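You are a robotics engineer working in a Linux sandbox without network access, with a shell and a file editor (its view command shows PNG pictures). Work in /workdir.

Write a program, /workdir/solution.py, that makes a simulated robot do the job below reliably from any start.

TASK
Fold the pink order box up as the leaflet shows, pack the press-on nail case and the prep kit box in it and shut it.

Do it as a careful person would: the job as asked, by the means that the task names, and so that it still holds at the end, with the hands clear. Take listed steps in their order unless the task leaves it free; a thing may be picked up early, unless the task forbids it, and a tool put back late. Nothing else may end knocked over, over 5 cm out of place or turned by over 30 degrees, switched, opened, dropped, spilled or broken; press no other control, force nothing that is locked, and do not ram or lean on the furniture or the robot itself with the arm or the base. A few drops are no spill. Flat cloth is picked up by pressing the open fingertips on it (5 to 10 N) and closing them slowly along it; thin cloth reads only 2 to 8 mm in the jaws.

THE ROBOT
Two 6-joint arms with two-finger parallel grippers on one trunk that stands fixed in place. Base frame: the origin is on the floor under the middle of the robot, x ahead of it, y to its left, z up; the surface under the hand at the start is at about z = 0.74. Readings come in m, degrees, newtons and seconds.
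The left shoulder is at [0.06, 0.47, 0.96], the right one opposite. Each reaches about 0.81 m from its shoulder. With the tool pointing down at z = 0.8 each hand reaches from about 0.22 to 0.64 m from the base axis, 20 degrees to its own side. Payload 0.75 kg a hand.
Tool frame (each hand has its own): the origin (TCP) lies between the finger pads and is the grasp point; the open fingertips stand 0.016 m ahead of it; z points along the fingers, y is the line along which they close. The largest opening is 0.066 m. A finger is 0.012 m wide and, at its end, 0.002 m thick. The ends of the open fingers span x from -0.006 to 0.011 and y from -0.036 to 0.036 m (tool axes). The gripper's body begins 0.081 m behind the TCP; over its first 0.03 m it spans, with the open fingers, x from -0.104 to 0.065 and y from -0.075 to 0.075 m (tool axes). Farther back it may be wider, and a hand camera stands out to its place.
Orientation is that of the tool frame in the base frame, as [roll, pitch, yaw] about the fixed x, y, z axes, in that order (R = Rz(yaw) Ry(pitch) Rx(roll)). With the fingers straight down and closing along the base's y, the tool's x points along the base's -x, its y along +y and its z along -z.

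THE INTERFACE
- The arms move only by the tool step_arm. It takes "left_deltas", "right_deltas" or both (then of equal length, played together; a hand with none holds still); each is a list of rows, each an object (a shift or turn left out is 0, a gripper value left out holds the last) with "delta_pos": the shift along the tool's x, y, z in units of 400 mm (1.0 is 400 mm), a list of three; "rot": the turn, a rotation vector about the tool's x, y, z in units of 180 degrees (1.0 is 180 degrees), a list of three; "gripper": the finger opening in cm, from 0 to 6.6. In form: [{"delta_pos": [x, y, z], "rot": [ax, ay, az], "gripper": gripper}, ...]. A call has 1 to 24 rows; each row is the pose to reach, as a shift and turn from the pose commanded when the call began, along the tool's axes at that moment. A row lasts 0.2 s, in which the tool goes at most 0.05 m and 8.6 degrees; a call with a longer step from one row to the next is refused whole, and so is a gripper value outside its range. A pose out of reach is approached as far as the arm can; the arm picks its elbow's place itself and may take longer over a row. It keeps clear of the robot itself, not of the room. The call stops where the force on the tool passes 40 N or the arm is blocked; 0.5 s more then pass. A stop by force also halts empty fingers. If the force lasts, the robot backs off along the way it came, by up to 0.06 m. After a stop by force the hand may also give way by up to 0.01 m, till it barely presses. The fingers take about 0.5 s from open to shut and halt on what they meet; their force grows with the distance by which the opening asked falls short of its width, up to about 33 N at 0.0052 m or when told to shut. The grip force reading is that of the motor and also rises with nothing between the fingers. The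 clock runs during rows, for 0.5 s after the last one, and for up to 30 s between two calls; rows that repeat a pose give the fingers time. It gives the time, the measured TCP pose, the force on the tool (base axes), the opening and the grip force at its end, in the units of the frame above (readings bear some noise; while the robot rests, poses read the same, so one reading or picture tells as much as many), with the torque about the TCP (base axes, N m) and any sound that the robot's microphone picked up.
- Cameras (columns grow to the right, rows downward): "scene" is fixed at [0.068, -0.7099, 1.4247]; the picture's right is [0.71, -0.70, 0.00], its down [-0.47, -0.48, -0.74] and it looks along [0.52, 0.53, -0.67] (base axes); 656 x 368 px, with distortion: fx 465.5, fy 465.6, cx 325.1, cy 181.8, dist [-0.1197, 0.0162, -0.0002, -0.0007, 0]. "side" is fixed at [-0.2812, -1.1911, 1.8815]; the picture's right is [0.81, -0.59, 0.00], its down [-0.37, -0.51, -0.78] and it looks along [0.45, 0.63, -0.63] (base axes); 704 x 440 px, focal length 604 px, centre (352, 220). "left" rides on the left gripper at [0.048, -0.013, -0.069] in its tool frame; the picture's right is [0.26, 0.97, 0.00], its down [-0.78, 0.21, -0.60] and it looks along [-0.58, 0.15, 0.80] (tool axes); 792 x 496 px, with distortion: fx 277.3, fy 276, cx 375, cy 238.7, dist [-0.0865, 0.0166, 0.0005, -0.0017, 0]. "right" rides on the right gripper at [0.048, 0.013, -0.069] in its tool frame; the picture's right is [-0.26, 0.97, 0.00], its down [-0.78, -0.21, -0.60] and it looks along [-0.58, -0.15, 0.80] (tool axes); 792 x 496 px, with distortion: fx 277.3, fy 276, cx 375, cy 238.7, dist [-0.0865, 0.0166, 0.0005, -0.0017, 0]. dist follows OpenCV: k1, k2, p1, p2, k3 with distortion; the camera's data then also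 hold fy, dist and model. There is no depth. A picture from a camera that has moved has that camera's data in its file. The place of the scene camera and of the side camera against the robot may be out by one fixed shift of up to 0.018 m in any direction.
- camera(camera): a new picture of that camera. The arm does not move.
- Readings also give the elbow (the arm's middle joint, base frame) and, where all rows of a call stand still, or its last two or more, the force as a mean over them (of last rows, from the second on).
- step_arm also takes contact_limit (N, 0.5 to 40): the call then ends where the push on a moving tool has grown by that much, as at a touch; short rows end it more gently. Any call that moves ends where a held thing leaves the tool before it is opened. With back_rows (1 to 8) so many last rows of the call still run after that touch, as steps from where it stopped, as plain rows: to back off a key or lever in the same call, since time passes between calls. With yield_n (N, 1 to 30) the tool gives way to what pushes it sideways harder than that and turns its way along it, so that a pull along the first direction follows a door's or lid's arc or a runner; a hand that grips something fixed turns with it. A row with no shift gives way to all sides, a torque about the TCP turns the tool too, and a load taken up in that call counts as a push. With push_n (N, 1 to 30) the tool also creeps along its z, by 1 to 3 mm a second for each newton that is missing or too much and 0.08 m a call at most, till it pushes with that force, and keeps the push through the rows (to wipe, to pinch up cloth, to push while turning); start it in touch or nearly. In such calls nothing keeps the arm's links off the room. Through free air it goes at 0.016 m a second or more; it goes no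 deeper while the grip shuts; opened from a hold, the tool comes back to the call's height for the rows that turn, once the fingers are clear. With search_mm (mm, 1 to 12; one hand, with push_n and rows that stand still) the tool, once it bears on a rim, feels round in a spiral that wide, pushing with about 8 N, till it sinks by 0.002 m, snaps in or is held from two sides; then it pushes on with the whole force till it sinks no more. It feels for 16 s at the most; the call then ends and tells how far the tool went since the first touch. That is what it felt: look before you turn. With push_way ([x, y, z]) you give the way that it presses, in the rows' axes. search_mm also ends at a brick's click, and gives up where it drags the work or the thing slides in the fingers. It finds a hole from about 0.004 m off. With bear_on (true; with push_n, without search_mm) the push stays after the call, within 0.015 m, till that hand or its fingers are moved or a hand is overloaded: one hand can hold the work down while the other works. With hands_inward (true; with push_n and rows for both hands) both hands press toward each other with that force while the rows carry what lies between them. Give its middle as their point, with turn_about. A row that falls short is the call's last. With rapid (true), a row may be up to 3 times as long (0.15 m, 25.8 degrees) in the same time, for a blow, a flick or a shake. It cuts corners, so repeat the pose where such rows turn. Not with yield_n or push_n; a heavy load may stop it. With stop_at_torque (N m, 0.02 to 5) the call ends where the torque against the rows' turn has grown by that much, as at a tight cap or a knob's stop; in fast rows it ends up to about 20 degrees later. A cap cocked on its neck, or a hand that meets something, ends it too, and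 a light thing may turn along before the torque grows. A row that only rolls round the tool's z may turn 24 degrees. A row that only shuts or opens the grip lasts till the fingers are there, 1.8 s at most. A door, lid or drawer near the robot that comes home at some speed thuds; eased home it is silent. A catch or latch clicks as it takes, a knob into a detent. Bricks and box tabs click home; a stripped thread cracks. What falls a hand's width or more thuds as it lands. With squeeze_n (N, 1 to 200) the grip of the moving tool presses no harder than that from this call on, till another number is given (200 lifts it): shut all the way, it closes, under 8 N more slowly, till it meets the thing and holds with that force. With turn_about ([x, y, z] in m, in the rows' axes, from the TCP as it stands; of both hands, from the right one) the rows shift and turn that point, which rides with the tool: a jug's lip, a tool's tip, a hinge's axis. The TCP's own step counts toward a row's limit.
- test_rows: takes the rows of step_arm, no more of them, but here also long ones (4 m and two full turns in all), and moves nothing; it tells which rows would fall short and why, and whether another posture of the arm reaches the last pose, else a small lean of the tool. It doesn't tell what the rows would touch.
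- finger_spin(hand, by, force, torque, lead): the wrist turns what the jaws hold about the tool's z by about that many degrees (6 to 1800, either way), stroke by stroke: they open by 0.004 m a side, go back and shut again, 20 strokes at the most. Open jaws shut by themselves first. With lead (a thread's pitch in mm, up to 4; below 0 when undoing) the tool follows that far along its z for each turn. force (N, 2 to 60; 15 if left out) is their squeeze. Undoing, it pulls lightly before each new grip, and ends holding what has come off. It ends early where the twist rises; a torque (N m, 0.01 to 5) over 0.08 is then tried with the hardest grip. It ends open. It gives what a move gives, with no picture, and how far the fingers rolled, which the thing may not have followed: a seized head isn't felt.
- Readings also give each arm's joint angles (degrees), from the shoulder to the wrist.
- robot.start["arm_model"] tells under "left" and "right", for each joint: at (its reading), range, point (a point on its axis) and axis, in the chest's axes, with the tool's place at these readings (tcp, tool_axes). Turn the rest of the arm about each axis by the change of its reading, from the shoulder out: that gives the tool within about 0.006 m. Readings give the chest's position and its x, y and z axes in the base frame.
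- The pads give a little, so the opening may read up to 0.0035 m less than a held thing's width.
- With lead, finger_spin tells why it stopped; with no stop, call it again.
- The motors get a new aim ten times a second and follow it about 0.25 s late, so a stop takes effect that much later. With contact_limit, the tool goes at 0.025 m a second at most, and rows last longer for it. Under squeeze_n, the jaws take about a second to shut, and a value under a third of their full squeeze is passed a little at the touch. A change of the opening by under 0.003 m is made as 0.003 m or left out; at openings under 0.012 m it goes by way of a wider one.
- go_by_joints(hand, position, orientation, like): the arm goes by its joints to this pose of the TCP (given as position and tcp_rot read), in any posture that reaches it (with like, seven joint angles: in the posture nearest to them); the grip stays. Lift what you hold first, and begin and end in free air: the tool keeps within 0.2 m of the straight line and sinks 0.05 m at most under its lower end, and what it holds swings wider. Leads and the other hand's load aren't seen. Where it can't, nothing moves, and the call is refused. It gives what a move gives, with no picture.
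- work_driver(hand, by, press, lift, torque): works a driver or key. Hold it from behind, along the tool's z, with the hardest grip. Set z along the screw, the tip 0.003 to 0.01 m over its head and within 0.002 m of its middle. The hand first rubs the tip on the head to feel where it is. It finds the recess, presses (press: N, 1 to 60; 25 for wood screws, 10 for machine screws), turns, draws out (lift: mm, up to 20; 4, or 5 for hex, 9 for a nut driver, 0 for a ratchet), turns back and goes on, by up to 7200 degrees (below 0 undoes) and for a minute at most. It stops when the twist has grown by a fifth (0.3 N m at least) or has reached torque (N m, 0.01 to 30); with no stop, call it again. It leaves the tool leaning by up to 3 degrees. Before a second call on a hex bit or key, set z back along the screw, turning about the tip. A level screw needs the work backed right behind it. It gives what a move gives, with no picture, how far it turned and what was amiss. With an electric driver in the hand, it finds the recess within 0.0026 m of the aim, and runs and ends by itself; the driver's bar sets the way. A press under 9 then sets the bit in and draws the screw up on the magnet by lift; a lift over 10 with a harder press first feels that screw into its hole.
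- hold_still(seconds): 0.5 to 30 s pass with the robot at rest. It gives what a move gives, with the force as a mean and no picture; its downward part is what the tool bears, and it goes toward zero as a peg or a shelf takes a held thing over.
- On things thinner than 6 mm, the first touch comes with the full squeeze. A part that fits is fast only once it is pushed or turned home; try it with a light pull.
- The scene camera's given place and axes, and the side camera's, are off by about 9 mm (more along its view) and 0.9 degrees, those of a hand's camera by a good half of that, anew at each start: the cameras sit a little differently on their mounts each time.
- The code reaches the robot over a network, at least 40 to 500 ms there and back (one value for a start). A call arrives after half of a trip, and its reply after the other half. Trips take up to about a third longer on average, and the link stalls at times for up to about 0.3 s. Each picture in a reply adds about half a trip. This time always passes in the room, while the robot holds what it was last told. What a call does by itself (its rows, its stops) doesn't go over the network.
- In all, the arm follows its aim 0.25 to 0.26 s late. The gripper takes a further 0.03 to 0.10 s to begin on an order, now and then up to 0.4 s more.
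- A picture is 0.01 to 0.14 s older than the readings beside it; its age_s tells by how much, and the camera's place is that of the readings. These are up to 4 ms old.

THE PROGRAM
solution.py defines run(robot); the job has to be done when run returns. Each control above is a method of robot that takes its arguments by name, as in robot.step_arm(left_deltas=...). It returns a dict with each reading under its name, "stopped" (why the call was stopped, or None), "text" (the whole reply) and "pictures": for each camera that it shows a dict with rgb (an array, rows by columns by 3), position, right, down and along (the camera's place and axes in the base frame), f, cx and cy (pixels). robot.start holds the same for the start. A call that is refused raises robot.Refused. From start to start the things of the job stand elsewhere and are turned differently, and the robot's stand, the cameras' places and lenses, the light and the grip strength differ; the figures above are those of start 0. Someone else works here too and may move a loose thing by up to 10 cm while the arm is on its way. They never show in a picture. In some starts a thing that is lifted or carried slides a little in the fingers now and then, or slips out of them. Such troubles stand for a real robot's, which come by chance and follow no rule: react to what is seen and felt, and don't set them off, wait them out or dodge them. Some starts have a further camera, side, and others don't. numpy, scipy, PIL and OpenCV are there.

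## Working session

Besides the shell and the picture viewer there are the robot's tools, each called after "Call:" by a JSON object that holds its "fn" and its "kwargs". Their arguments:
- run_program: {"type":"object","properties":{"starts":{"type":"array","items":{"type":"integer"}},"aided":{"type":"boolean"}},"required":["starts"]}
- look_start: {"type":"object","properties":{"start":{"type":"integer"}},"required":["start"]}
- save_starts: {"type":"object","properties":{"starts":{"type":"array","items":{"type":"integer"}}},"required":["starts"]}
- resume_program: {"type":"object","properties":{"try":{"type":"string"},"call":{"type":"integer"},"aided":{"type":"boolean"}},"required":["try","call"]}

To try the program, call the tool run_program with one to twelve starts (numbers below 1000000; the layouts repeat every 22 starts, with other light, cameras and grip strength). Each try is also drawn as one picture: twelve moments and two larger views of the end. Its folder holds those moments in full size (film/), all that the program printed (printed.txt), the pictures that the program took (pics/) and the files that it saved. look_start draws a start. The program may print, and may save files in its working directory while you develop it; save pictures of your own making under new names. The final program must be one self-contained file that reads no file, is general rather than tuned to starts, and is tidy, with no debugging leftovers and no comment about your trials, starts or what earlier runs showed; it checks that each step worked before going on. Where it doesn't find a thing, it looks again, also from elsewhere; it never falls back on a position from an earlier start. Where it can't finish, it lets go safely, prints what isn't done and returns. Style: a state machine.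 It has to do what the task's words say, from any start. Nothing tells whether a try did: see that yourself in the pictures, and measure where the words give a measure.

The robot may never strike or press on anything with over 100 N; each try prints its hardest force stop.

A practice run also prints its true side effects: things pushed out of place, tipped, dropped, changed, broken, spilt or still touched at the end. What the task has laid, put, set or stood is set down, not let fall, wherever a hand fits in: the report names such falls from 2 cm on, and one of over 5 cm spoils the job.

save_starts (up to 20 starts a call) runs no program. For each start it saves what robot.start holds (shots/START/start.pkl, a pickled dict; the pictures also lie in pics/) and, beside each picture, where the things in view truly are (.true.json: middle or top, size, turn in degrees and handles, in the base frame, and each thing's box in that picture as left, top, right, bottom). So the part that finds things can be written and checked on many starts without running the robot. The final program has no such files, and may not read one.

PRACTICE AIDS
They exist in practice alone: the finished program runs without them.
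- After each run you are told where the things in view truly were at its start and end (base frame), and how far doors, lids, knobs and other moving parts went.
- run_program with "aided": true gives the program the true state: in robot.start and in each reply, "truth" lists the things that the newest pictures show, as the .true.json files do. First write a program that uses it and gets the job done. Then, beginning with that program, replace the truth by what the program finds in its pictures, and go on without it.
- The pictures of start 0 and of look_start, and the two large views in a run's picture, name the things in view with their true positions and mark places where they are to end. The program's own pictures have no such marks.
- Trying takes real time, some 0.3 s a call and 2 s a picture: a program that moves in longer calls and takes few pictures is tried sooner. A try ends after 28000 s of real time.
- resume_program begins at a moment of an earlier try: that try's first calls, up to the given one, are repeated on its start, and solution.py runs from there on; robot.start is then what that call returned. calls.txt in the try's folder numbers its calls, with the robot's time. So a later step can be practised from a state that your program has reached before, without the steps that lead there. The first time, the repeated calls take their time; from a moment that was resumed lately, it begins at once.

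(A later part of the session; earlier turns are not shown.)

```bash
cd /workdir; sed -n 1,290p dev/steps.py
```

```text
from rig import *
from geo import pt,frames
H={1:'left',-1:'right'}
def O(s,tilt,spin=0,az=90): return ori(-s*az,tilt,-s*spin)
def tb(g,fresh=None):
    if fresh: g.pic(fresh); tr=g.tr
    else: tr=g.last['truth']
    for t in tr:
        if t['name']=='pink order box': g.B=T(Rz(t['yaw']+90),[t['centre'][0],t['centre'][1],0.74])
def wait(g,sec):
    g.last=g.r.hold_still(seconds=sec); g.n+=1
    for A in g.arm.values(): A.read(g.last)
def up(g,h,dz=0.06,dv=0.0,**kw):
    G=inv(g.B)@g.arm[h].goal(); g.go(**{h:T(None,[0,dv,dz])@G},**kw)
def angle(g,n): return [t['now'] for t in g.last['truth'] if t['name'].endswith(n)][0]
def hold(g,s,u,v,tilt=20,spin=0,F=11,az=90,z=0.0025):
    h=H[s]; R=O(s,tilt,spin,az); z=z+0.0048*np.sin(np.radians(tilt))+0.001
    g.go(**{h:[at([u,v+s*0.02,0.10],R),at([u,v,0.02],R)]},grip={h:0.0})
    g.go(**{h:[at([u,v,z],R),(at([u,v,z],R),[0,0,-F])]},dp=0.008,hold=1,free=False); g.say('hold',h)
def park(g,s,v=0.2,u=0.0,z=0.13):
    h=H[s]; p=g.tip(h); R=(inv(g.B)@g.arm[h].goal())[:3,:3]
    g.go(**{h:[at([p[0],p[1]+s*0.01,max(p[2],0.085)],R),at([u,s*v,z],O(s,35,45))]})
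def shift(g,h,d): return T(None,d)@inv(g.B)@g.arm[h].goal()
def bite(g,s,E,n,tilt=20,az=90,F=8):
    """lower fingertip against the cut edge at E (n: inward)"""
    h=H[s]; R=O(s,tilt,90,az); y=s*0.015; E=np.array([E[0],E[1],0]); n=np.array([n[0],n[1],0])
    P=lambda d,z: at(E+n*d+[0,0,z],R,y)
    g.go(**{h:[P(-0.03,0.08),P(-0.015,0.02),P(-0.007,0.008)]},grip={h:0.03},hold=1)
    g.go(**{h:P(-0.005,-0.002)},dp=0.004,hold=1,free=False); p=g.tip(h,y); z0=max(p[2],0.001)
    g.go(**{h:P(0.009,z0)},dp=0.004,hold=1,free=False); q=g.tip(h,y); d=(q-E)@n
    print('bite',h,'down',((p-E)@n*1000).round(1),round(z0*1000,1),'then',(d*1000).round(1),(q[2]*1000).round(1),g.truth())
    return R,y,z0
def side(g,s,amax=138,dwell=20):
    h=H[s]; S='side'+('L' if s>0 else 'R'); g.skip=(S,'fear'+S[-1],'bear'+S[-1]); tb(g); R,y,z0=bite(g,s,(0,s*0.144),(0,-s))
    def arc(a,r,t,F=0): a=np.radians(a); d=np.array([0,s*np.cos(a),np.sin(a)]); return (at([0,s*0.0865,z0]+r*d,O(s,t,90),y),-F*d)
    g.go(**{h:[arc(a,0.0565,20,6.5) for a in np.arange(3,34,5)]},hold=1,free=False); g.say('lift',h,y)
    g.go(**{h:[arc(33,0.058,20),arc(30,0.07,22),arc(12,0.07,28),arc(2.5,0.064,32)]},hold=1,free=False); print('drop',g.truth())
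    g.go(**{h:[arc(*k) for k in((3,.056,32),(5,.05,32),(14,.047,32),(25,.046,32),(37,.045,32),(50,.045,32),(62,.045,34))]},hold=1,free=False); g.say('under',h,y)
    if angle(g,h+' side')<30 and g.r: raise SystemExit
    g.go(**{h:[arc(a,0.045,t) for a,t in zip(np.linspace(70,amax,8),np.linspace(35,45,8))]},hold=1,free=False); g.say('over',h,y)
    wait(g,dwell)
    g.go(**{h:[arc(a,0.045,45) for a in np.linspace(amax,55,6)]+[arc(45,0.09,45)]},hold=1,free=False); print('rest',g.truth()); g.ang[S]=88; g.skip=()
def ear(g,s,k,amax=135,dwell=3,sa=88):
    h=H[s]; S='L' if s>0 else 'R'; e=('f' if k<0 else 'b')+'ear'+S; R=O(s,22,25*k); g.skip=(e,)
    P=lambda a,off,dz=0:at(pt({'side'+S:sa,e:a},e,k*103,s*128,-off)+[0,0,dz],R)
    g.go(**{h:[P(0,30,0.05),P(0,30)]},grip={h:0.0})
    g.go(**{h:[P(a,10) for a in np.linspace(0,amax,12)]},hold=1,free=False); print('ear',g.truth())
    wait(g,dwell)
    g.go(**{h:[P(a,10) for a in np.linspace(amax,55,6)]+[P(45,12,0.05)]},free=False); print(' rest',g.truth()); g.ang[e]=80; g.skip=()
NAME={'sideL':'left side','sideR':'right side','front':'front wall','back':'back wall','wingL':'left lid wing','wingR':'right lid wing','flap':'lid flap'}
def lift(g,s,pan,E,n,p=0.012,amax=25,tilt=20,az=90):
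    h=H[s]; R=O(s,tilt,90,az); y=s*0.015; e=np.array([E[0],E[1],0])/1000; n=np.array([n[0],n[1],0.]); tb(g); Z=np.array([0,0,1.])
    P=lambda d,z: at(e+n*d+[0,0,z],R,y)
    g.go(**{h:[P(-0.03,0.07),P(-0.015,0.02),P(-0.008,0.008)]},grip={h:0.03},hold=1)
    g.go(**{h:P(-0.007,-0.002)},dp=0.004,hold=1,free=False); q=g.tip(h,y); z0=max(q[2],0.001); o=[f'{(q-e)@n*1000:.1f} z{z0*1000:.1f}']
    g.go(**{h:P(0.010,z0)},dp=0.004,hold=1,free=False); q=g.tip(h,y); o+=[f'{(q-e)@n*1000:.1f} z{q[2]*1000:.1f}|']
    arc=lambda a:pt({pan:a},pan,*E)+Z*(z0-0.00125)
    lead=0.003
    for a in (amax*0.45,amax*0.8,amax):
        g.go(**{h:at(arc(a)+n*p+Z*lead,R,y)},dp=0.0017,hold=1,free=False); r=g.tip(h,y)-arc(a); lead=np.clip(lead-r[2],0,0.02); o.append(f'{angle(g,NAME[pan]):.0f}({r@n*1000:.1f},{r[2]*1000:.1f})')
    g.go(**{h:[at(arc(amax)-n*0.003,R,y),at(arc(amax)-n*0.015,R,y)]},dp=0.006,free=False)
    print(pan,h[0],*o,'rest',angle(g,NAME[pan]),g.truth().split(' t')[0])
    return z0
def over(g,s,pan,u,v0,L,z0,amax=138,dwell=20,az=90):
    h=H[s]; y=s*0.015; r0=L-0.012
    def arc(a,r,t): a=np.radians(a); return at([u,s*(v0+r*np.cos(a)),z0+r*np.sin(a)],O(s,t,90,az),y)
    g.go(**{h:[arc(12,L+.012,28),arc(1.5,L+.008,32)]},hold=1)
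    g.go(**{h:[arc(*k) for k in((1.5,L,32),(3,L-.007,32),(12,r0+.002,32),(25,r0+.001,32),(37,r0,32),(50,r0,32),(62,r0,34))]},dp=0.006,hold=1,free=False); g.say('under',h,y)
    if angle(g,NAME[pan])<30 and g.r: return
    g.go(**{h:[arc(a,r0,t) for a,t in zip(np.linspace(70,amax,8),np.linspace(35,45,8))]},hold=1,free=False); g.say('over',h,y)
    wait(g,dwell)
    g.go(**{h:[arc(a,r0,45) for a in np.linspace(amax,55,6)]+[arc(45,0.09,45)]},hold=1,free=False); print('rest',g.truth()); g.ang[pan]=88
def side(g,s,**k):
    S='L' if s>0 else 'R'; g.skip=('side'+S,'fear'+S,'bear'+S); z0=lift(g,s,'side'+S,(0,144*s),(0,-s)); over(g,s,'side'+S,0,0.0855,0.0585,z0,**k); g.skip=()
def lift(g,s,pan,E,n,N=15,amax=26,tilt=10,az=90):
    h=H[s]; R=O(s,tilt,90,az); y=s*0.015; e=np.array([E[0],E[1],0])/1000; n=np.array([n[0],n[1],0.]); tb(g); Z=np.array([0,0,1.])
    P=lambda d,z: at(e+n*d+[0,0,z],R,y)
    g.go(**{h:[P(-0.025,0.07),P(-0.015,0.02),P(-0.008,0.008)]},grip={h:0.03},hold=1)
    g.go(**{h:P(-0.007,-0.002)},dp=0.004,hold=1,free=False); q=g.tip(h,y); z0=max(q[2],0.001); o=[f'{(q-e)@n*1000:.1f} z{z0*1000:.1f}']
    g.go(**{h:P(0.010,z0)},dp=0.004,hold=1,free=False); q=g.tip(h,y); d=(q-e)@n; o+=[f'{d*1000:.1f} z{q[2]*1000:.1f}|']
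    arc=lambda a:pt({pan:a},pan,*E)+Z*(z0-0.00125)+n*d
    W=lambda a,N,dz=0:(at(arc(a)+Z*dz,R,y),N*(n*np.cos(np.radians(a))-Z*np.sin(np.radians(a))))
    g.go(**{h:[(P(0.007,z0-0.001),n*N/2),W(0,N,-0.002)]},dp=0.004,free=False)
    for a in (amax*0.45,amax*0.8,amax):
        g.go(**{h:W(a,N)},dp=0.0025,free=False); r=g.tip(h,y)-arc(a); o.append(f'{angle(g,NAME[pan]):.0f}({r@n*1000:.1f},{r[2]*1000:.1f})')
    g.go(**{h:[W(amax,0),at(arc(amax)-n*0.015,R,y)]},dp=0.006,free=False)
    print(pan,h[0],*o,'rest',angle(g,NAME[pan]),g.truth().split(' t')[0])
    return z0
def drag(g,s,d,F=7,mu=0.4):
    h=H[s]; G=inv(g.B)@g.arm[h].goal(); d=g.B[:3,:3].T@np.array([d[0],d[1],0.]); B0=g.B.copy()
    g.go(**{h:[(G,[0,0,-F]),(T(None,d)@G,unit(d)*mu*F+[0,0,-F]),(T(None,d)@G,[0,0,-11])]},dp=0.008,hold=1,free=False)
    if g.r is None: g.B=g.B@T(None,d)
    tb(g); print('drag',1000*(g.B-B0)[:2,3],g.truth(),1000*g.tip(h))
def ear(g,s,k,amax=150,dwell=10,sa=85):
    h=H[s]; S='L' if s>0 else 'R'; e=('f' if k<0 else 'b')+'ear'+S; R=O(s,22,25*k); g.skip=(e,); tb(g)
    P=lambda a,off,dz=0:at(pt({'side'+S:sa,e:a},e,k*103,s*128,-off)+[0,0,dz],R)
    g.go(**{h:[P(0,30,0.05),P(0,30)]},grip={h:0.0})
    g.go(**{h:[P(a,9) for a in np.linspace(0,amax,12)]},hold=1,free=False); print('ear',g.err(h),g.truth())
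    wait(g,dwell)
    g.go(**{h:[P(a,9) for a in np.linspace(amax,55,6)]+[P(45,12,0.05)]},free=False); print(' rest',g.truth()); g.ang[e]=80; g.skip=()
def earpose(s,k,a,sa=88,r=44,z=32,lean=8,dz=0.0):
    S='L' if s>0 else 'R'; e=('f' if k<0 else 'b')+'ear'+S; F=frames({'side'+S:sa,e:a})[e]
    out=F[:3,:3]@[k,0,0]; upv=F[:3,:3]@[0,s,0]; l=np.radians(lean)
    R=toolR(-upv*np.cos(l)+out*np.sin(l),-out)
    return at(pt({'side'+S:sa,e:a},e,k*(63.3+r),s*(86.5+z))+[0,0,dz],R)
def ear(g,s,k,amax=145,dwell=10,sa=86,lean=8,F=12):
    h=H[s]; S='L' if s>0 else 'R'; e=('f' if k<0 else 'b')+'ear'+S; g.skip=(e,); tb(g); sa0=angle(g,h+' side') if g.r else 83
    P=lambda a,dz=0,sa=sa:earpose(s,k,a,sa,lean=lean,dz=dz)
    g.go(**{h:[P(0,0.06,sa0),P(0,0,sa0)]},grip={h:0.025},hold=1)
    g.go(**{h:P(0,0,sa0)},grip={h:0.0},hold=4,squeeze_n=F,free=False); o=[]
    for a0,a1 in((0,30),(30,90),(90,amax)):
        g.go(**{h:[P(a) for a in np.linspace(a0,a1,7)[1:]]},hold=1,free=False); o.append(f'{g.err(h)} {g.truth()}')
    print('ear',*o,sep='\n  ')
    wait(g,dwell)
    g.go(**{h:[P(a) for a in np.linspace(amax,85,6)]},free=False)
    g.go(**{h:P(85)},grip={h:0.025},hold=3,free=False)
    g.go(**{h:P(85,0.06)},free=False); print(' rest',g.truth()); g.ang[e]=80; g.skip=()
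def carry(g,s,x,y,yaw,u=0.0,lift=0.002):
    h=H[s]; tb(g); S='side'+h[0].upper(); g.skip=(S,); sa=angle(g,h+' side') if g.r else 83
    F=frames({S:sa})[S]; R=toolR(-F[:3,:3]@[0,s,0],[-1,0,0]); P=lambda dz:at(pt({S:sa},S,u,s*(86.5+34))+[0,0,dz],R)
    g.go(**{h:[P(0.06),P(0)]},grip={h:0.025},hold=1)
    g.go(**{h:P(0)},grip={h:0.0},hold=4,squeeze_n=15,free=False)
    B0=g.B.copy(); B1=T(Rz(yaw),[x,y,0.74])
    g.go(**{h:[interp(B0,B1,f)@P(lift) for f in np.linspace(0,1,20)]+[B1@P(0)]},box=False,hold=1,dr=4,free=False); g.B=B1
    g.go(**{h:P(0)},grip={h:0.025},hold=3,free=False); g.go(**{h:P(0.06)}); print('carried',g.truth()); g.skip=()
def away(g,s,y=0.2,x=0.33,z=0.90):
    h=H[s]; G=g.arm[h].goal(); p=(G@np.r_[TIP,1])[:3]
    g.go(**{h:[T(None,[0,s*0.01,max(0,0.83-p[2])])@G,at([x,s*y,z],O(s,25,60))]},box=False)
def angs(g,*n): return '/'.join(f'{angle(g,k):.0f}' for k in n) if g.r else ''
def hold2(g,s,u,v,tilt,spin,az,F=11):
    h=H[s]; R=O(s,tilt,spin,az); z=0.0035+0.0048*np.sin(np.radians(tilt)); tb(g)
    g.go(**{h:[at([u,v,0.10],R),at([u,v,0.02],R)]},grip={h:0.0})
    g.go(**{h:[at([u,v,z],R),(at([u,v,z],R),[0,0,-F])]},dp=0.008,hold=1,free=False); g.say('hold',h)
def edge(g,s,E,n,az,names,N=7,zs=(8,16,24,32,40),tilt=10,pull=0.008):
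    h=H[s]; R=O(s,tilt,90,az); y=s*0.015; e=np.array([E[0],E[1],0])/1000; n=np.array([n[0],n[1],0.]); tb(g); Z=np.array([0,0,1.])
    P=lambda d,z: at(e+n*d+[0,0,z],R,y)
    g.go(**{h:[P(-0.02,0.07),P(-0.015,0.02),P(-0.009,0.008)]},grip={h:0.03},hold=1)
    g.go(**{h:P(-0.008,-0.002)},dp=0.004,hold=1,free=False); q=g.tip(h,y); z0=max(q[2],0.001); o=[f'{(q-e)@n*1000:.1f} z{z0*1000:.1f}']
    g.go(**{h:P(0.007,z0)},dp=0.004,hold=1,free=False); q=g.tip(h,y); d=(q-e)@n; o+=[f'{d*1000:.1f} z{q[2]*1000:.1f}|']
    for z in np.array(zs)/1000:
        dd=d+pull*(z/0.04)**2; g.go(**{h:(P(dd,z0+z),n*N+Z*min(2,z*100))},dp=0.0025,free=False); q=g.tip(h,y); o.append(f'{angs(g,*names)}({(q-e)@n*1000:.0f},{(q[2]-z0)*1000:.0f})')
    g.go(**{h:[P(dd,z0+z),P(-0.015,z0+z)]},dp=0.006,free=False)
    print(*o,'rest',angs(g,*names),g.truth().split(' t')[0]); return z0
FW=('front wall','wall top','inner wall'); BW=('back wall','box lid','lid flap')
def fw(a,psi): return {'front':a,'top':psi/2,'inner':psi/2}
def chain_lift(g,s,pan,E,n,az,names,angf,amax=24,N=6,tilt=10,v=0):
    h=H[s]; R=O(s,tilt,90,az); y=s*0.015; e=np.array([E[0],E[1],0])/1000; n=np.array([n[0],n[1],0.]); tb(g); Z=np.array([0,0,1.])
    P=lambda d,z: at(e+n*d+[0,0,z],R,y)
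    g.go(**{h:[P(-0.02,0.07),P(-0.015,0.02),P(-0.009,0.008)]},grip={h:0.03},hold=1)
    g.go(**{h:P(-0.008,-0.002)},dp=0.004,hold=1,free=False); q=g.tip(h,y); z0=max(q[2],0.001); o=[f'{(q-e)@n*1000:.1f} z{z0*1000:.1f}']
    g.go(**{h:P(0.007,z0)},dp=0.004,hold=1,free=False); q=g.tip(h,y); d=(q-e)@n; o+=[f'{d*1000:.1f} z{q[2]*1000:.1f}|']
    def W(a,N=N,out=0):
        A=angf(a); b=np.radians(sum(A.values())-min(22,2*a+8)); return (at(pt(A,pan,*E)+Z*(z0-0.00125)+n*(d-out),O(s,tilt,90,az),y),N*(n*np.cos(b)-Z*np.sin(b)))
    for a0,a1 in((0,.3),(.3,.6),(.6,.8),(.8,1)):
        g.go(**{h:[W(a) for a in np.linspace(a0,a1,4)[1:]*amax]},dp=0.004,free=False); o.append(angs(g,*names))
    g.go(**{h:[W(amax,0),W(amax,0,0.015)]},dp=0.006,free=False)
    print(*o,'rest',angs(g,*names),g.truth().split(' t')[0]); return z0
def fw2(a,psi,t,v=0,d=42,z0=0.0): return at(pt(fw(a,psi),'inner',-130.3-d,v,-1.25)+[0,0,z0],O(1,t,90,0),0.015)
def fw3(a,psi,t,w,v=0,d=40,off=2.5): return at(pt(fw(a,psi),'inner',-130.3-d,v,-off),O(1,t,90,0),-w/2)
def snd(g): return [f'{k}:{v}' for k,v in g.last.items() if 'sound' in k or 'heard' in k or 'microph' in k] if g.r else ''
def refold(g,s,amax=151,dw=20):
    h=H[s]; S=h[0].upper(); tb(g); g.skip=('side'+S,'fear'+S,'bear'+S)
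    def arc(a,r,t): a=np.radians(a); return at([0,s*(0.0855+r*np.cos(a)),0.0018+r*np.sin(a)],O(s,t,90),s*0.015)
    g.go(**{h:[arc(50,0.1,40),arc(50,0.046,40)]},grip={h:0.03})
    g.go(**{h:[arc(a,0.046,40) for a in np.linspace(70,amax,8)]},hold=1,free=False); a=angs(g,h+' side',h+' front ear'); wait(g,dw)
    g.go(**{h:[arc(a,0.046,40) for a in np.linspace(amax,55,8)]+[arc(50,0.1,40)]},hold=1,free=False); print('refold',a,g.truth()); g.skip=(); g.ang.update({'side'+S:91,'fear'+S:-25,'bear'+S:-25})
def ear(g,s,k,amax=147,dwell=5,sa=89,lean=8,F=12):
    h=H[s]; S='L' if s>0 else 'R'; e=('f' if k<0 else 'b')+'ear'+S; g.skip=(e,); tb(g); sa0,a0=(angle(g,h+' side'),angle(g,h+(' front' if k<0 else ' back')+' ear')) if g.r else (90,-25)
    P=lambda a,dz=0,sa=sa:earpose(s,k,a,sa,lean=lean,dz=dz)
    g.go(**{h:[P(a0,0.06,sa0),P(a0,0,sa0)]},grip={h:0.025},hold=1)
    g.go(**{h:P(a0,0,sa0)},grip={h:0.0},hold=4,squeeze_n=F,free=False)
    g.go(**{h:[P(a) for a in np.linspace(a0,amax,16)[1:]]},hold=1,free=False)
    wait(g,dwell)
    g.go(**{h:[P(a) for a in np.linspace(amax,85,6)]},free=False)
    g.go(**{h:P(85)},grip={h:0.025},hold=3,free=False)
    g.go(**{h:P(85,0.06)},free=False); print('ear',g.truth()); g.ang[e]=85; g.skip=()
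def front1(g):
    hold2(g,-1,0.033,0,15,135,180,F=14); g.skip=('front','top','inner')
    z0=chain_lift(g,1,'inner',(-186,0),(1,0),0,FW,lambda a:fw(a,min(1.6*a,20)),amax=26)
    L=lambda u,z,t:at([u,0,z],O(1,t,90,0),0.015)
    g.go(left=[L(-0.2,0.03,25),L(-0.197,z0+0.001,32)],hold=1)
    g.go(left=[L(-0.186,z0+0.001,32),L(-0.179,z0+0.002,32),fw2(8,5,32),fw2(15,8,32),fw2(30,12,32)],dp=0.006,hold=1,free=False)
    for P in([(45,14,35),(60,16,38),(75,19,42),(90,22,45)],[(90,35,45),(90,50,45),(90,65,45)],[(90,80,45),(90,92,45),(90,100,45)]):
        g.go(left=[fw2(*p) for p in P],dp=0.012,hold=1,free=False); print(g.err('left'),g.truth())
    wait(g,3)
    g.go(left=[fw2(*p) for p in((90,80,45),(80,60,45),(60,50,45),(45,45,45),(35,35,45))],free=False)
    L=lambda u,z,t,w:at([u/1000,0,z/1000],O(1,t,90,0),w/2000)
    g.go(left=[L(-150,80,45,30),L(-175,60,50,30),L(-175,27,55,66)]); print('rest',g.truth())
    G=g.arm['right'].goal(); g.go(right=[G,T(None,[0,0,0.03])@G,T(None,[0,-0.02,0.10])@G],box=False); hold2(g,-1,0.105,0,20,150,180,F=14)
def front2(g):
    L=lambda u,z,t,w:at([u/1000,0,z/1000],O(1,t,90,0),w/2000); g.skip=('front','top','inner')
    g.go(left=L(-175,27,55,66),grip={'left':0.066},hold=2)
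    for P in([(-110,30,55,66),(-85,36,55,66),(-69.5,38,55,66)],[(-69.5,38,40,60)],[(-69.5,38,25,53)],[(-69.5,38,12,47)],[(-69.5,34,0,40)],[(-69.5,24,0,27)],[(-69,22,0,17)],[(-68,20,0,9)]):
        w=P[-1][3]/1000
        g.go(left=[L(*p) for p in P],grip={'left':w if w>0.012 else 0},dp=0.008,hold=2,free=False,squeeze_n=200); print(g.err('left'),g.arm['left'].w,angs(g,*FW,'left front ear','right front ear','left side','right side'),snd(g))
    wait(g,2); print(g.truth(),snd(g)); g.ckpt('squeezed')
    G=inv(g.B)@g.arm['left'].goal(); g.go(left=G,grip={'left':0.03},hold=3); print(g.truth(),snd(g))
def front2(g):
    L=lambda u,z,t,w:at([u/1000,0,z/1000],O(1,t,90,0),w/2000); g.skip=('front','top','inner')
    g.go(left=L(-175,27,55,66),grip={'left':0.066},hold=2)
    for P in([(-110,30,55,66),(-85,36,55,66),(-70,38,55,66)],[(-70,38,40,60)],[(-70,38,25,53)],[(-70,38,12,47),(-70,34,0,47)],[(-70,20,0,40),(-70,6,0,40)],[(-69.5,6,0,28)],[(-69,6,0,20)],[(-68,6,0,9)]):
        w=P[-1][3]/1000
        g.go(left=[L(*p) for p in P],grip={'left':w if w>0.012 else 0},dp=0.008,hold=2,free=False,squeeze_n=200); print(g.err('left'),g.arm['left'].w,g.last['left_grasp_force'],g.arm['right'].F[2],angs(g,*FW,'left front ear','right front ear','left side','right side'),snd(g))
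    wait(g,2); print(g.truth(),snd(g)); g.ckpt('squeezed')
    G=inv(g.B)@g.arm['left'].goal(); g.go(left=G,grip={'left':0.03},hold=3); print(g.truth(),snd(g))
def snd(g): return [l for l in g.last['text'].split('\n') if not l.startswith(('left','right','time','chest','truth','stopped'))] if g.r else ''
def bw(b,l=0,f=0,**k): return dict(back=b,lid=l,flap=f,**k)
def flap_pose(b,l,f,depth=20,dt=0): return at(pt(bw(b,l,f),'flap',294.5-depth,0),O(-1,90-b-l-f+dt,90,180))
def angle(g,n): return ([t['now'] for t in g.last['truth'] if t['name'].endswith(n)]+[float('nan')])[0]
def angs(g,*n): return '/'.join(f'{angle(g,k):.1f}' for k in n) if g.r else ''
def angs(g,*n): return '/'.join(f'{angle(g,k):.0f}' for k in n) if g.r else ''
def snd(g): return g.last.get('heard','') if g.r else ''
def see(g):
    """pictures of the fixed cameras so that the truth lists all parts"""
    g.pic('scene'); g.pic('side')
WG=('left lid wing','right lid wing')
def back1(g):
    A=g.arm['left']; G=inv(g.B)@A.goal(); g.skip=('front','top','inner','back','lid','flap')
    P=lambda u,z,t:at([u/1000,0,z/1000],O(-1,t,90,180))
    g.go(left=[G,T(None,[0,0,0.05])@G],right=[P(330,110,40),P(325,45,65)],grip={'right':0.06},hold=1); print('up',[t['centre'] for t in g.last['truth'] if t['name'].endswith('flap')],g.truth())
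    g.go(right=P(272,45,65),hold=1)
    g.go(left=[G,(G,[0,0,-8])],right=[P(270,60,65),flap_pose(14,0,11,25)],free=False,hold=1)
    g.go(right=flap_pose(14,0,11,25),grip={'right':0},hold=5,squeeze_n=12,free=False); print('pinch',g.arm['right'].w,angs(g,*BW))
    for b0,b1 in((14,50),(50,80),(80,98)):
        g.go(right=[flap_pose(b,3,0,24) for b in np.linspace(b0,b1,6)[1:]],hold=1,free=False); print(g.err('right'),angs(g,*BW))
    wait(g,5)
    g.go(right=[flap_pose(b,3,0,24) for b in np.linspace(98,48,8)],free=False)
    g.go(right=flap_pose(48,3,0,24),grip={'right':0.06},hold=3,free=False); g.go(right=flap_pose(48,3,0,-25)); print('rest',g.truth()); g.ang.update(bw(48,3,0))
def wing_pose(s,a,b,l,r=38,u=210,lean=20,back=0):
    n='wing'+H[s][0].upper(); A=bw(b,l,0,**{n:a}); F=frames(A)[n][:3,:3]; U=F@[1,0,0]; out=F@[0,s,0]; k=np.radians(lean); z=-U*np.cos(k)-out*np.sin(k)
    return at(pt(A,n,u,s*(82+r))-z*back/1000,toolR(z,-out))
def vee(s,a,b,l,r=33,u=205,lean=30,back=0):
    F=frames(bw(b,l))['lid'][:3,:3]; U=F@[1,0,0]; k=np.radians(90+a/2); bis=F@[0,s*np.cos(k),np.sin(k)]; h=np.radians(90-a/2); le=np.radians(lean); z=-U*np.cos(le)+bis*np.sin(le)
    return at(pt(bw(b,l),'lid',u,s*82)+bis*r/1000*np.cos(h)-z*back/1000,toolR(z,bis)),(2*r*np.sin(h)+2.5)/1000
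def wing(g,s,b=46,l=2,amax=138):
    n='wing'+H[s][0].upper(); g.skip=('front','top','inner',n); W=lambda a,**k:wing_pose(s,a,b,l,**k)
    g.go(right=[W(0,back=90),W(0,back=45)],grip={'right':0.05}); g.go(right=W(0),hold=1)
    g.go(right=W(0),grip={'right':0},hold=5,squeeze_n=14,free=False); o=[g.arm['right'].w]
    for a0,a1 in((0,60),(60,110),(110,amax)):
        g.go(right=[W(a) for a in np.linspace(a0,a1,7)[1:]],hold=1,free=False); o.append(f'{g.err("right")} {angs(g,*BW,H[s]+" lid wing")}')
    wait(g,3)
    g.go(right=[W(a) for a in np.linspace(amax,78,6)],free=False); g.go(right=W(78),grip={'right':0.03},hold=3,free=False); g.go(right=W(78,back=50))
    print(n,*o,'rest',angs(g,*BW,H[s]+' lid wing')); g.ang[n]=78
def crush(g,s,b=46,l=2,dw=10):
    n='wing'+H[s][0].upper(); g.skip=('front','top','inner',n,'lid'); V=lambda a,**k:vee(s,a,b,l,**k); o=[]
    g.go(right=[V(78,back=70)[0],V(78,back=40)[0]],grip={'right':0.066}); g.go(right=V(78)[0],hold=1)
    for a in(90,105,120,135,150,170):
        G,w=V(a); g.go(right=G,grip={'right':w if w>0.012 else 0},hold=1,free=False,squeeze_n=20); o.append(angs(g,*BW,H[s]+' lid wing'))
    wait(g,dw); o.append(angs(g,H[s]+' lid wing')+f' w{g.arm["right"].w}')
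    for a in(140,115,90): G,w=V(a); g.go(right=G,grip={'right':w+0.008},free=False)
    g.go(right=[V(90)[0],V(90,back=70)[0]],grip={'right':0.066}); print(n,*o,'rest',angs(g,*BW,H[s]+' lid wing')); g.ang[n]=92
def back1(g,fmax=112):
    A=g.arm['left']; G=inv(g.B)@A.goal(); g.skip=('front','top','inner','back','lid','flap')
    P=lambda u,z,t:at([u/1000,0,z/1000],O(-1,t,90,180))
    g.go(left=[G,T(None,[0,0,0.05])@G],right=[P(330,110,40),P(325,45,65)],grip={'right':0.06},hold=1); print('up',[t['centre'] for t in g.last['truth'] if t['name'].endswith('flap')],g.truth())
    g.go(right=P(272,45,65),hold=1)
    g.go(left=[G,(G,[0,0,-8])],right=[P(270,60,65),flap_pose(14,0,11,25)],free=False,hold=1)
    g.go(right=flap_pose(14,0,11,25),grip={'right':0},hold=5,squeeze_n=12,free=False); print('pinch',g.arm['right'].w,angs(g,*BW))
    for b0,b1 in((14,50),(50,80),(80,98)):
        g.go(right=[flap_pose(b,3,0,24) for b in np.linspace(b0,b1,6)[1:]],hold=1,free=False); print(g.err('right'),angs(g,*BW))
    wait(g,5)
    g.go(right=[flap_pose(b,3,0,24) for b in np.linspace(98,22,10)],free=False); print(angs(g,*BW))
    for f0,f1 in((0,60),(60,fmax)):
        g.go(right=[flap_pose(22-10*f/fmax,0,f,24) for f in np.linspace(f0,f1,7)[1:]],hold=1,free=False); print(g.err('right'),angs(g,*BW))
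    wait(g,3)
    g.go(right=[flap_pose(b,0,f,24) for b,f in zip(np.linspace(12,32,6),np.linspace(fmax,62,6))],free=False)
    g.go(right=flap_pose(32,0,62,24),grip={'right':0.05},hold=3,free=False); g.go(right=flap_pose(32,0,62,-25)); print('rest',g.truth()); g.ang.update(bw(32,0,62))
def crush_flap(g,dw=10):
    b,l=(angle(g,BW[0]),angle(g,BW[1])) if g.r else (32,0); g.skip=('front','top','inner','lid','flap')
    P=lambda d,h=30:at(pt(bw(b,l),'lid',246.9-d,0,h/2-3),O(-1,90-b-l,90,180))
    g.go(right=[P(-60,130),P(-45)],grip={'right':0.034},hold=1); o=[]
    for d in(0,20,42): g.go(right=P(d),dp=0.008,free=False); o.append(angs(g,*BW))
    for h in(18,4): g.go(right=P(42,h),grip={'right':h/1000 if h>12 else 0},hold=3,squeeze_n=20,free=False); o.append(angs(g,*BW))
    wait(g,dw); o.append(angs(g,*BW)+f' w{g.arm["right"].w}')
    g.go(right=P(42,56),grip={'right':0.06},hold=2,free=False); g.go(right=P(-30,56)); print(*o,'rest',angs(g,*BW))
def back1(g,fmax=112,b1=2):
    A=g.arm['left']; G=inv(g.B)@A.goal(); g.skip=('front','top','inner','back','lid','flap')
    P=lambda u,z,t:at([u/1000,0,z/1000],O(-1,t,90,180))
    g.go(left=[G,T(None,[0,0,0.05])@G],right=[P(330,110,40),P(325,45,65),P(272,45,65)],grip={'right':0.06},hold=1)
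    g.go(left=[G,(G,[0,0,-8])],right=[P(270,60,65),flap_pose(14,0,11,25)],free=False,hold=1)
    g.go(right=flap_pose(14,0,11,25),grip={'right':0},hold=5,squeeze_n=12,free=False); print('pinch',g.arm['right'].w,angs(g,*BW))
    g.go(right=[flap_pose(b,3,0,24) for b in np.linspace(14,98,14)[1:]],hold=1,free=False); print(angs(g,*BW))
    wait(g,2)
    g.go(right=[flap_pose(b,3,0,24) for b in np.linspace(98,22,10)]+[flap_pose(max(b1,22-f/2.5),0,f,24) for f in np.linspace(0,fmax,13)[1:]],hold=1,free=False); print(angs(g,*BW))
    wait(g,3)
    g.go(right=[flap_pose(b,0,f,24) for b,f in zip(np.linspace(b1,16,6),np.linspace(fmax,62,6))],free=False)
    g.go(right=flap_pose(16,0,62,24),grip={'right':0.05},hold=3,free=False); g.go(right=flap_pose(16,0,62,-25)); print('rest',g.truth()); g.ang.update(bw(16,0,62))
def turn_back(g,x=0.34,y=0.0):
    A=g.arm['left']; G=inv(g.B)@A.goal(); B0=g.B.copy(); B1=T(Rz(0),[x,y,0.74]); U=T(None,[0,0,0.004])
    away(g,-1,y=0.3,z=0.92)
```

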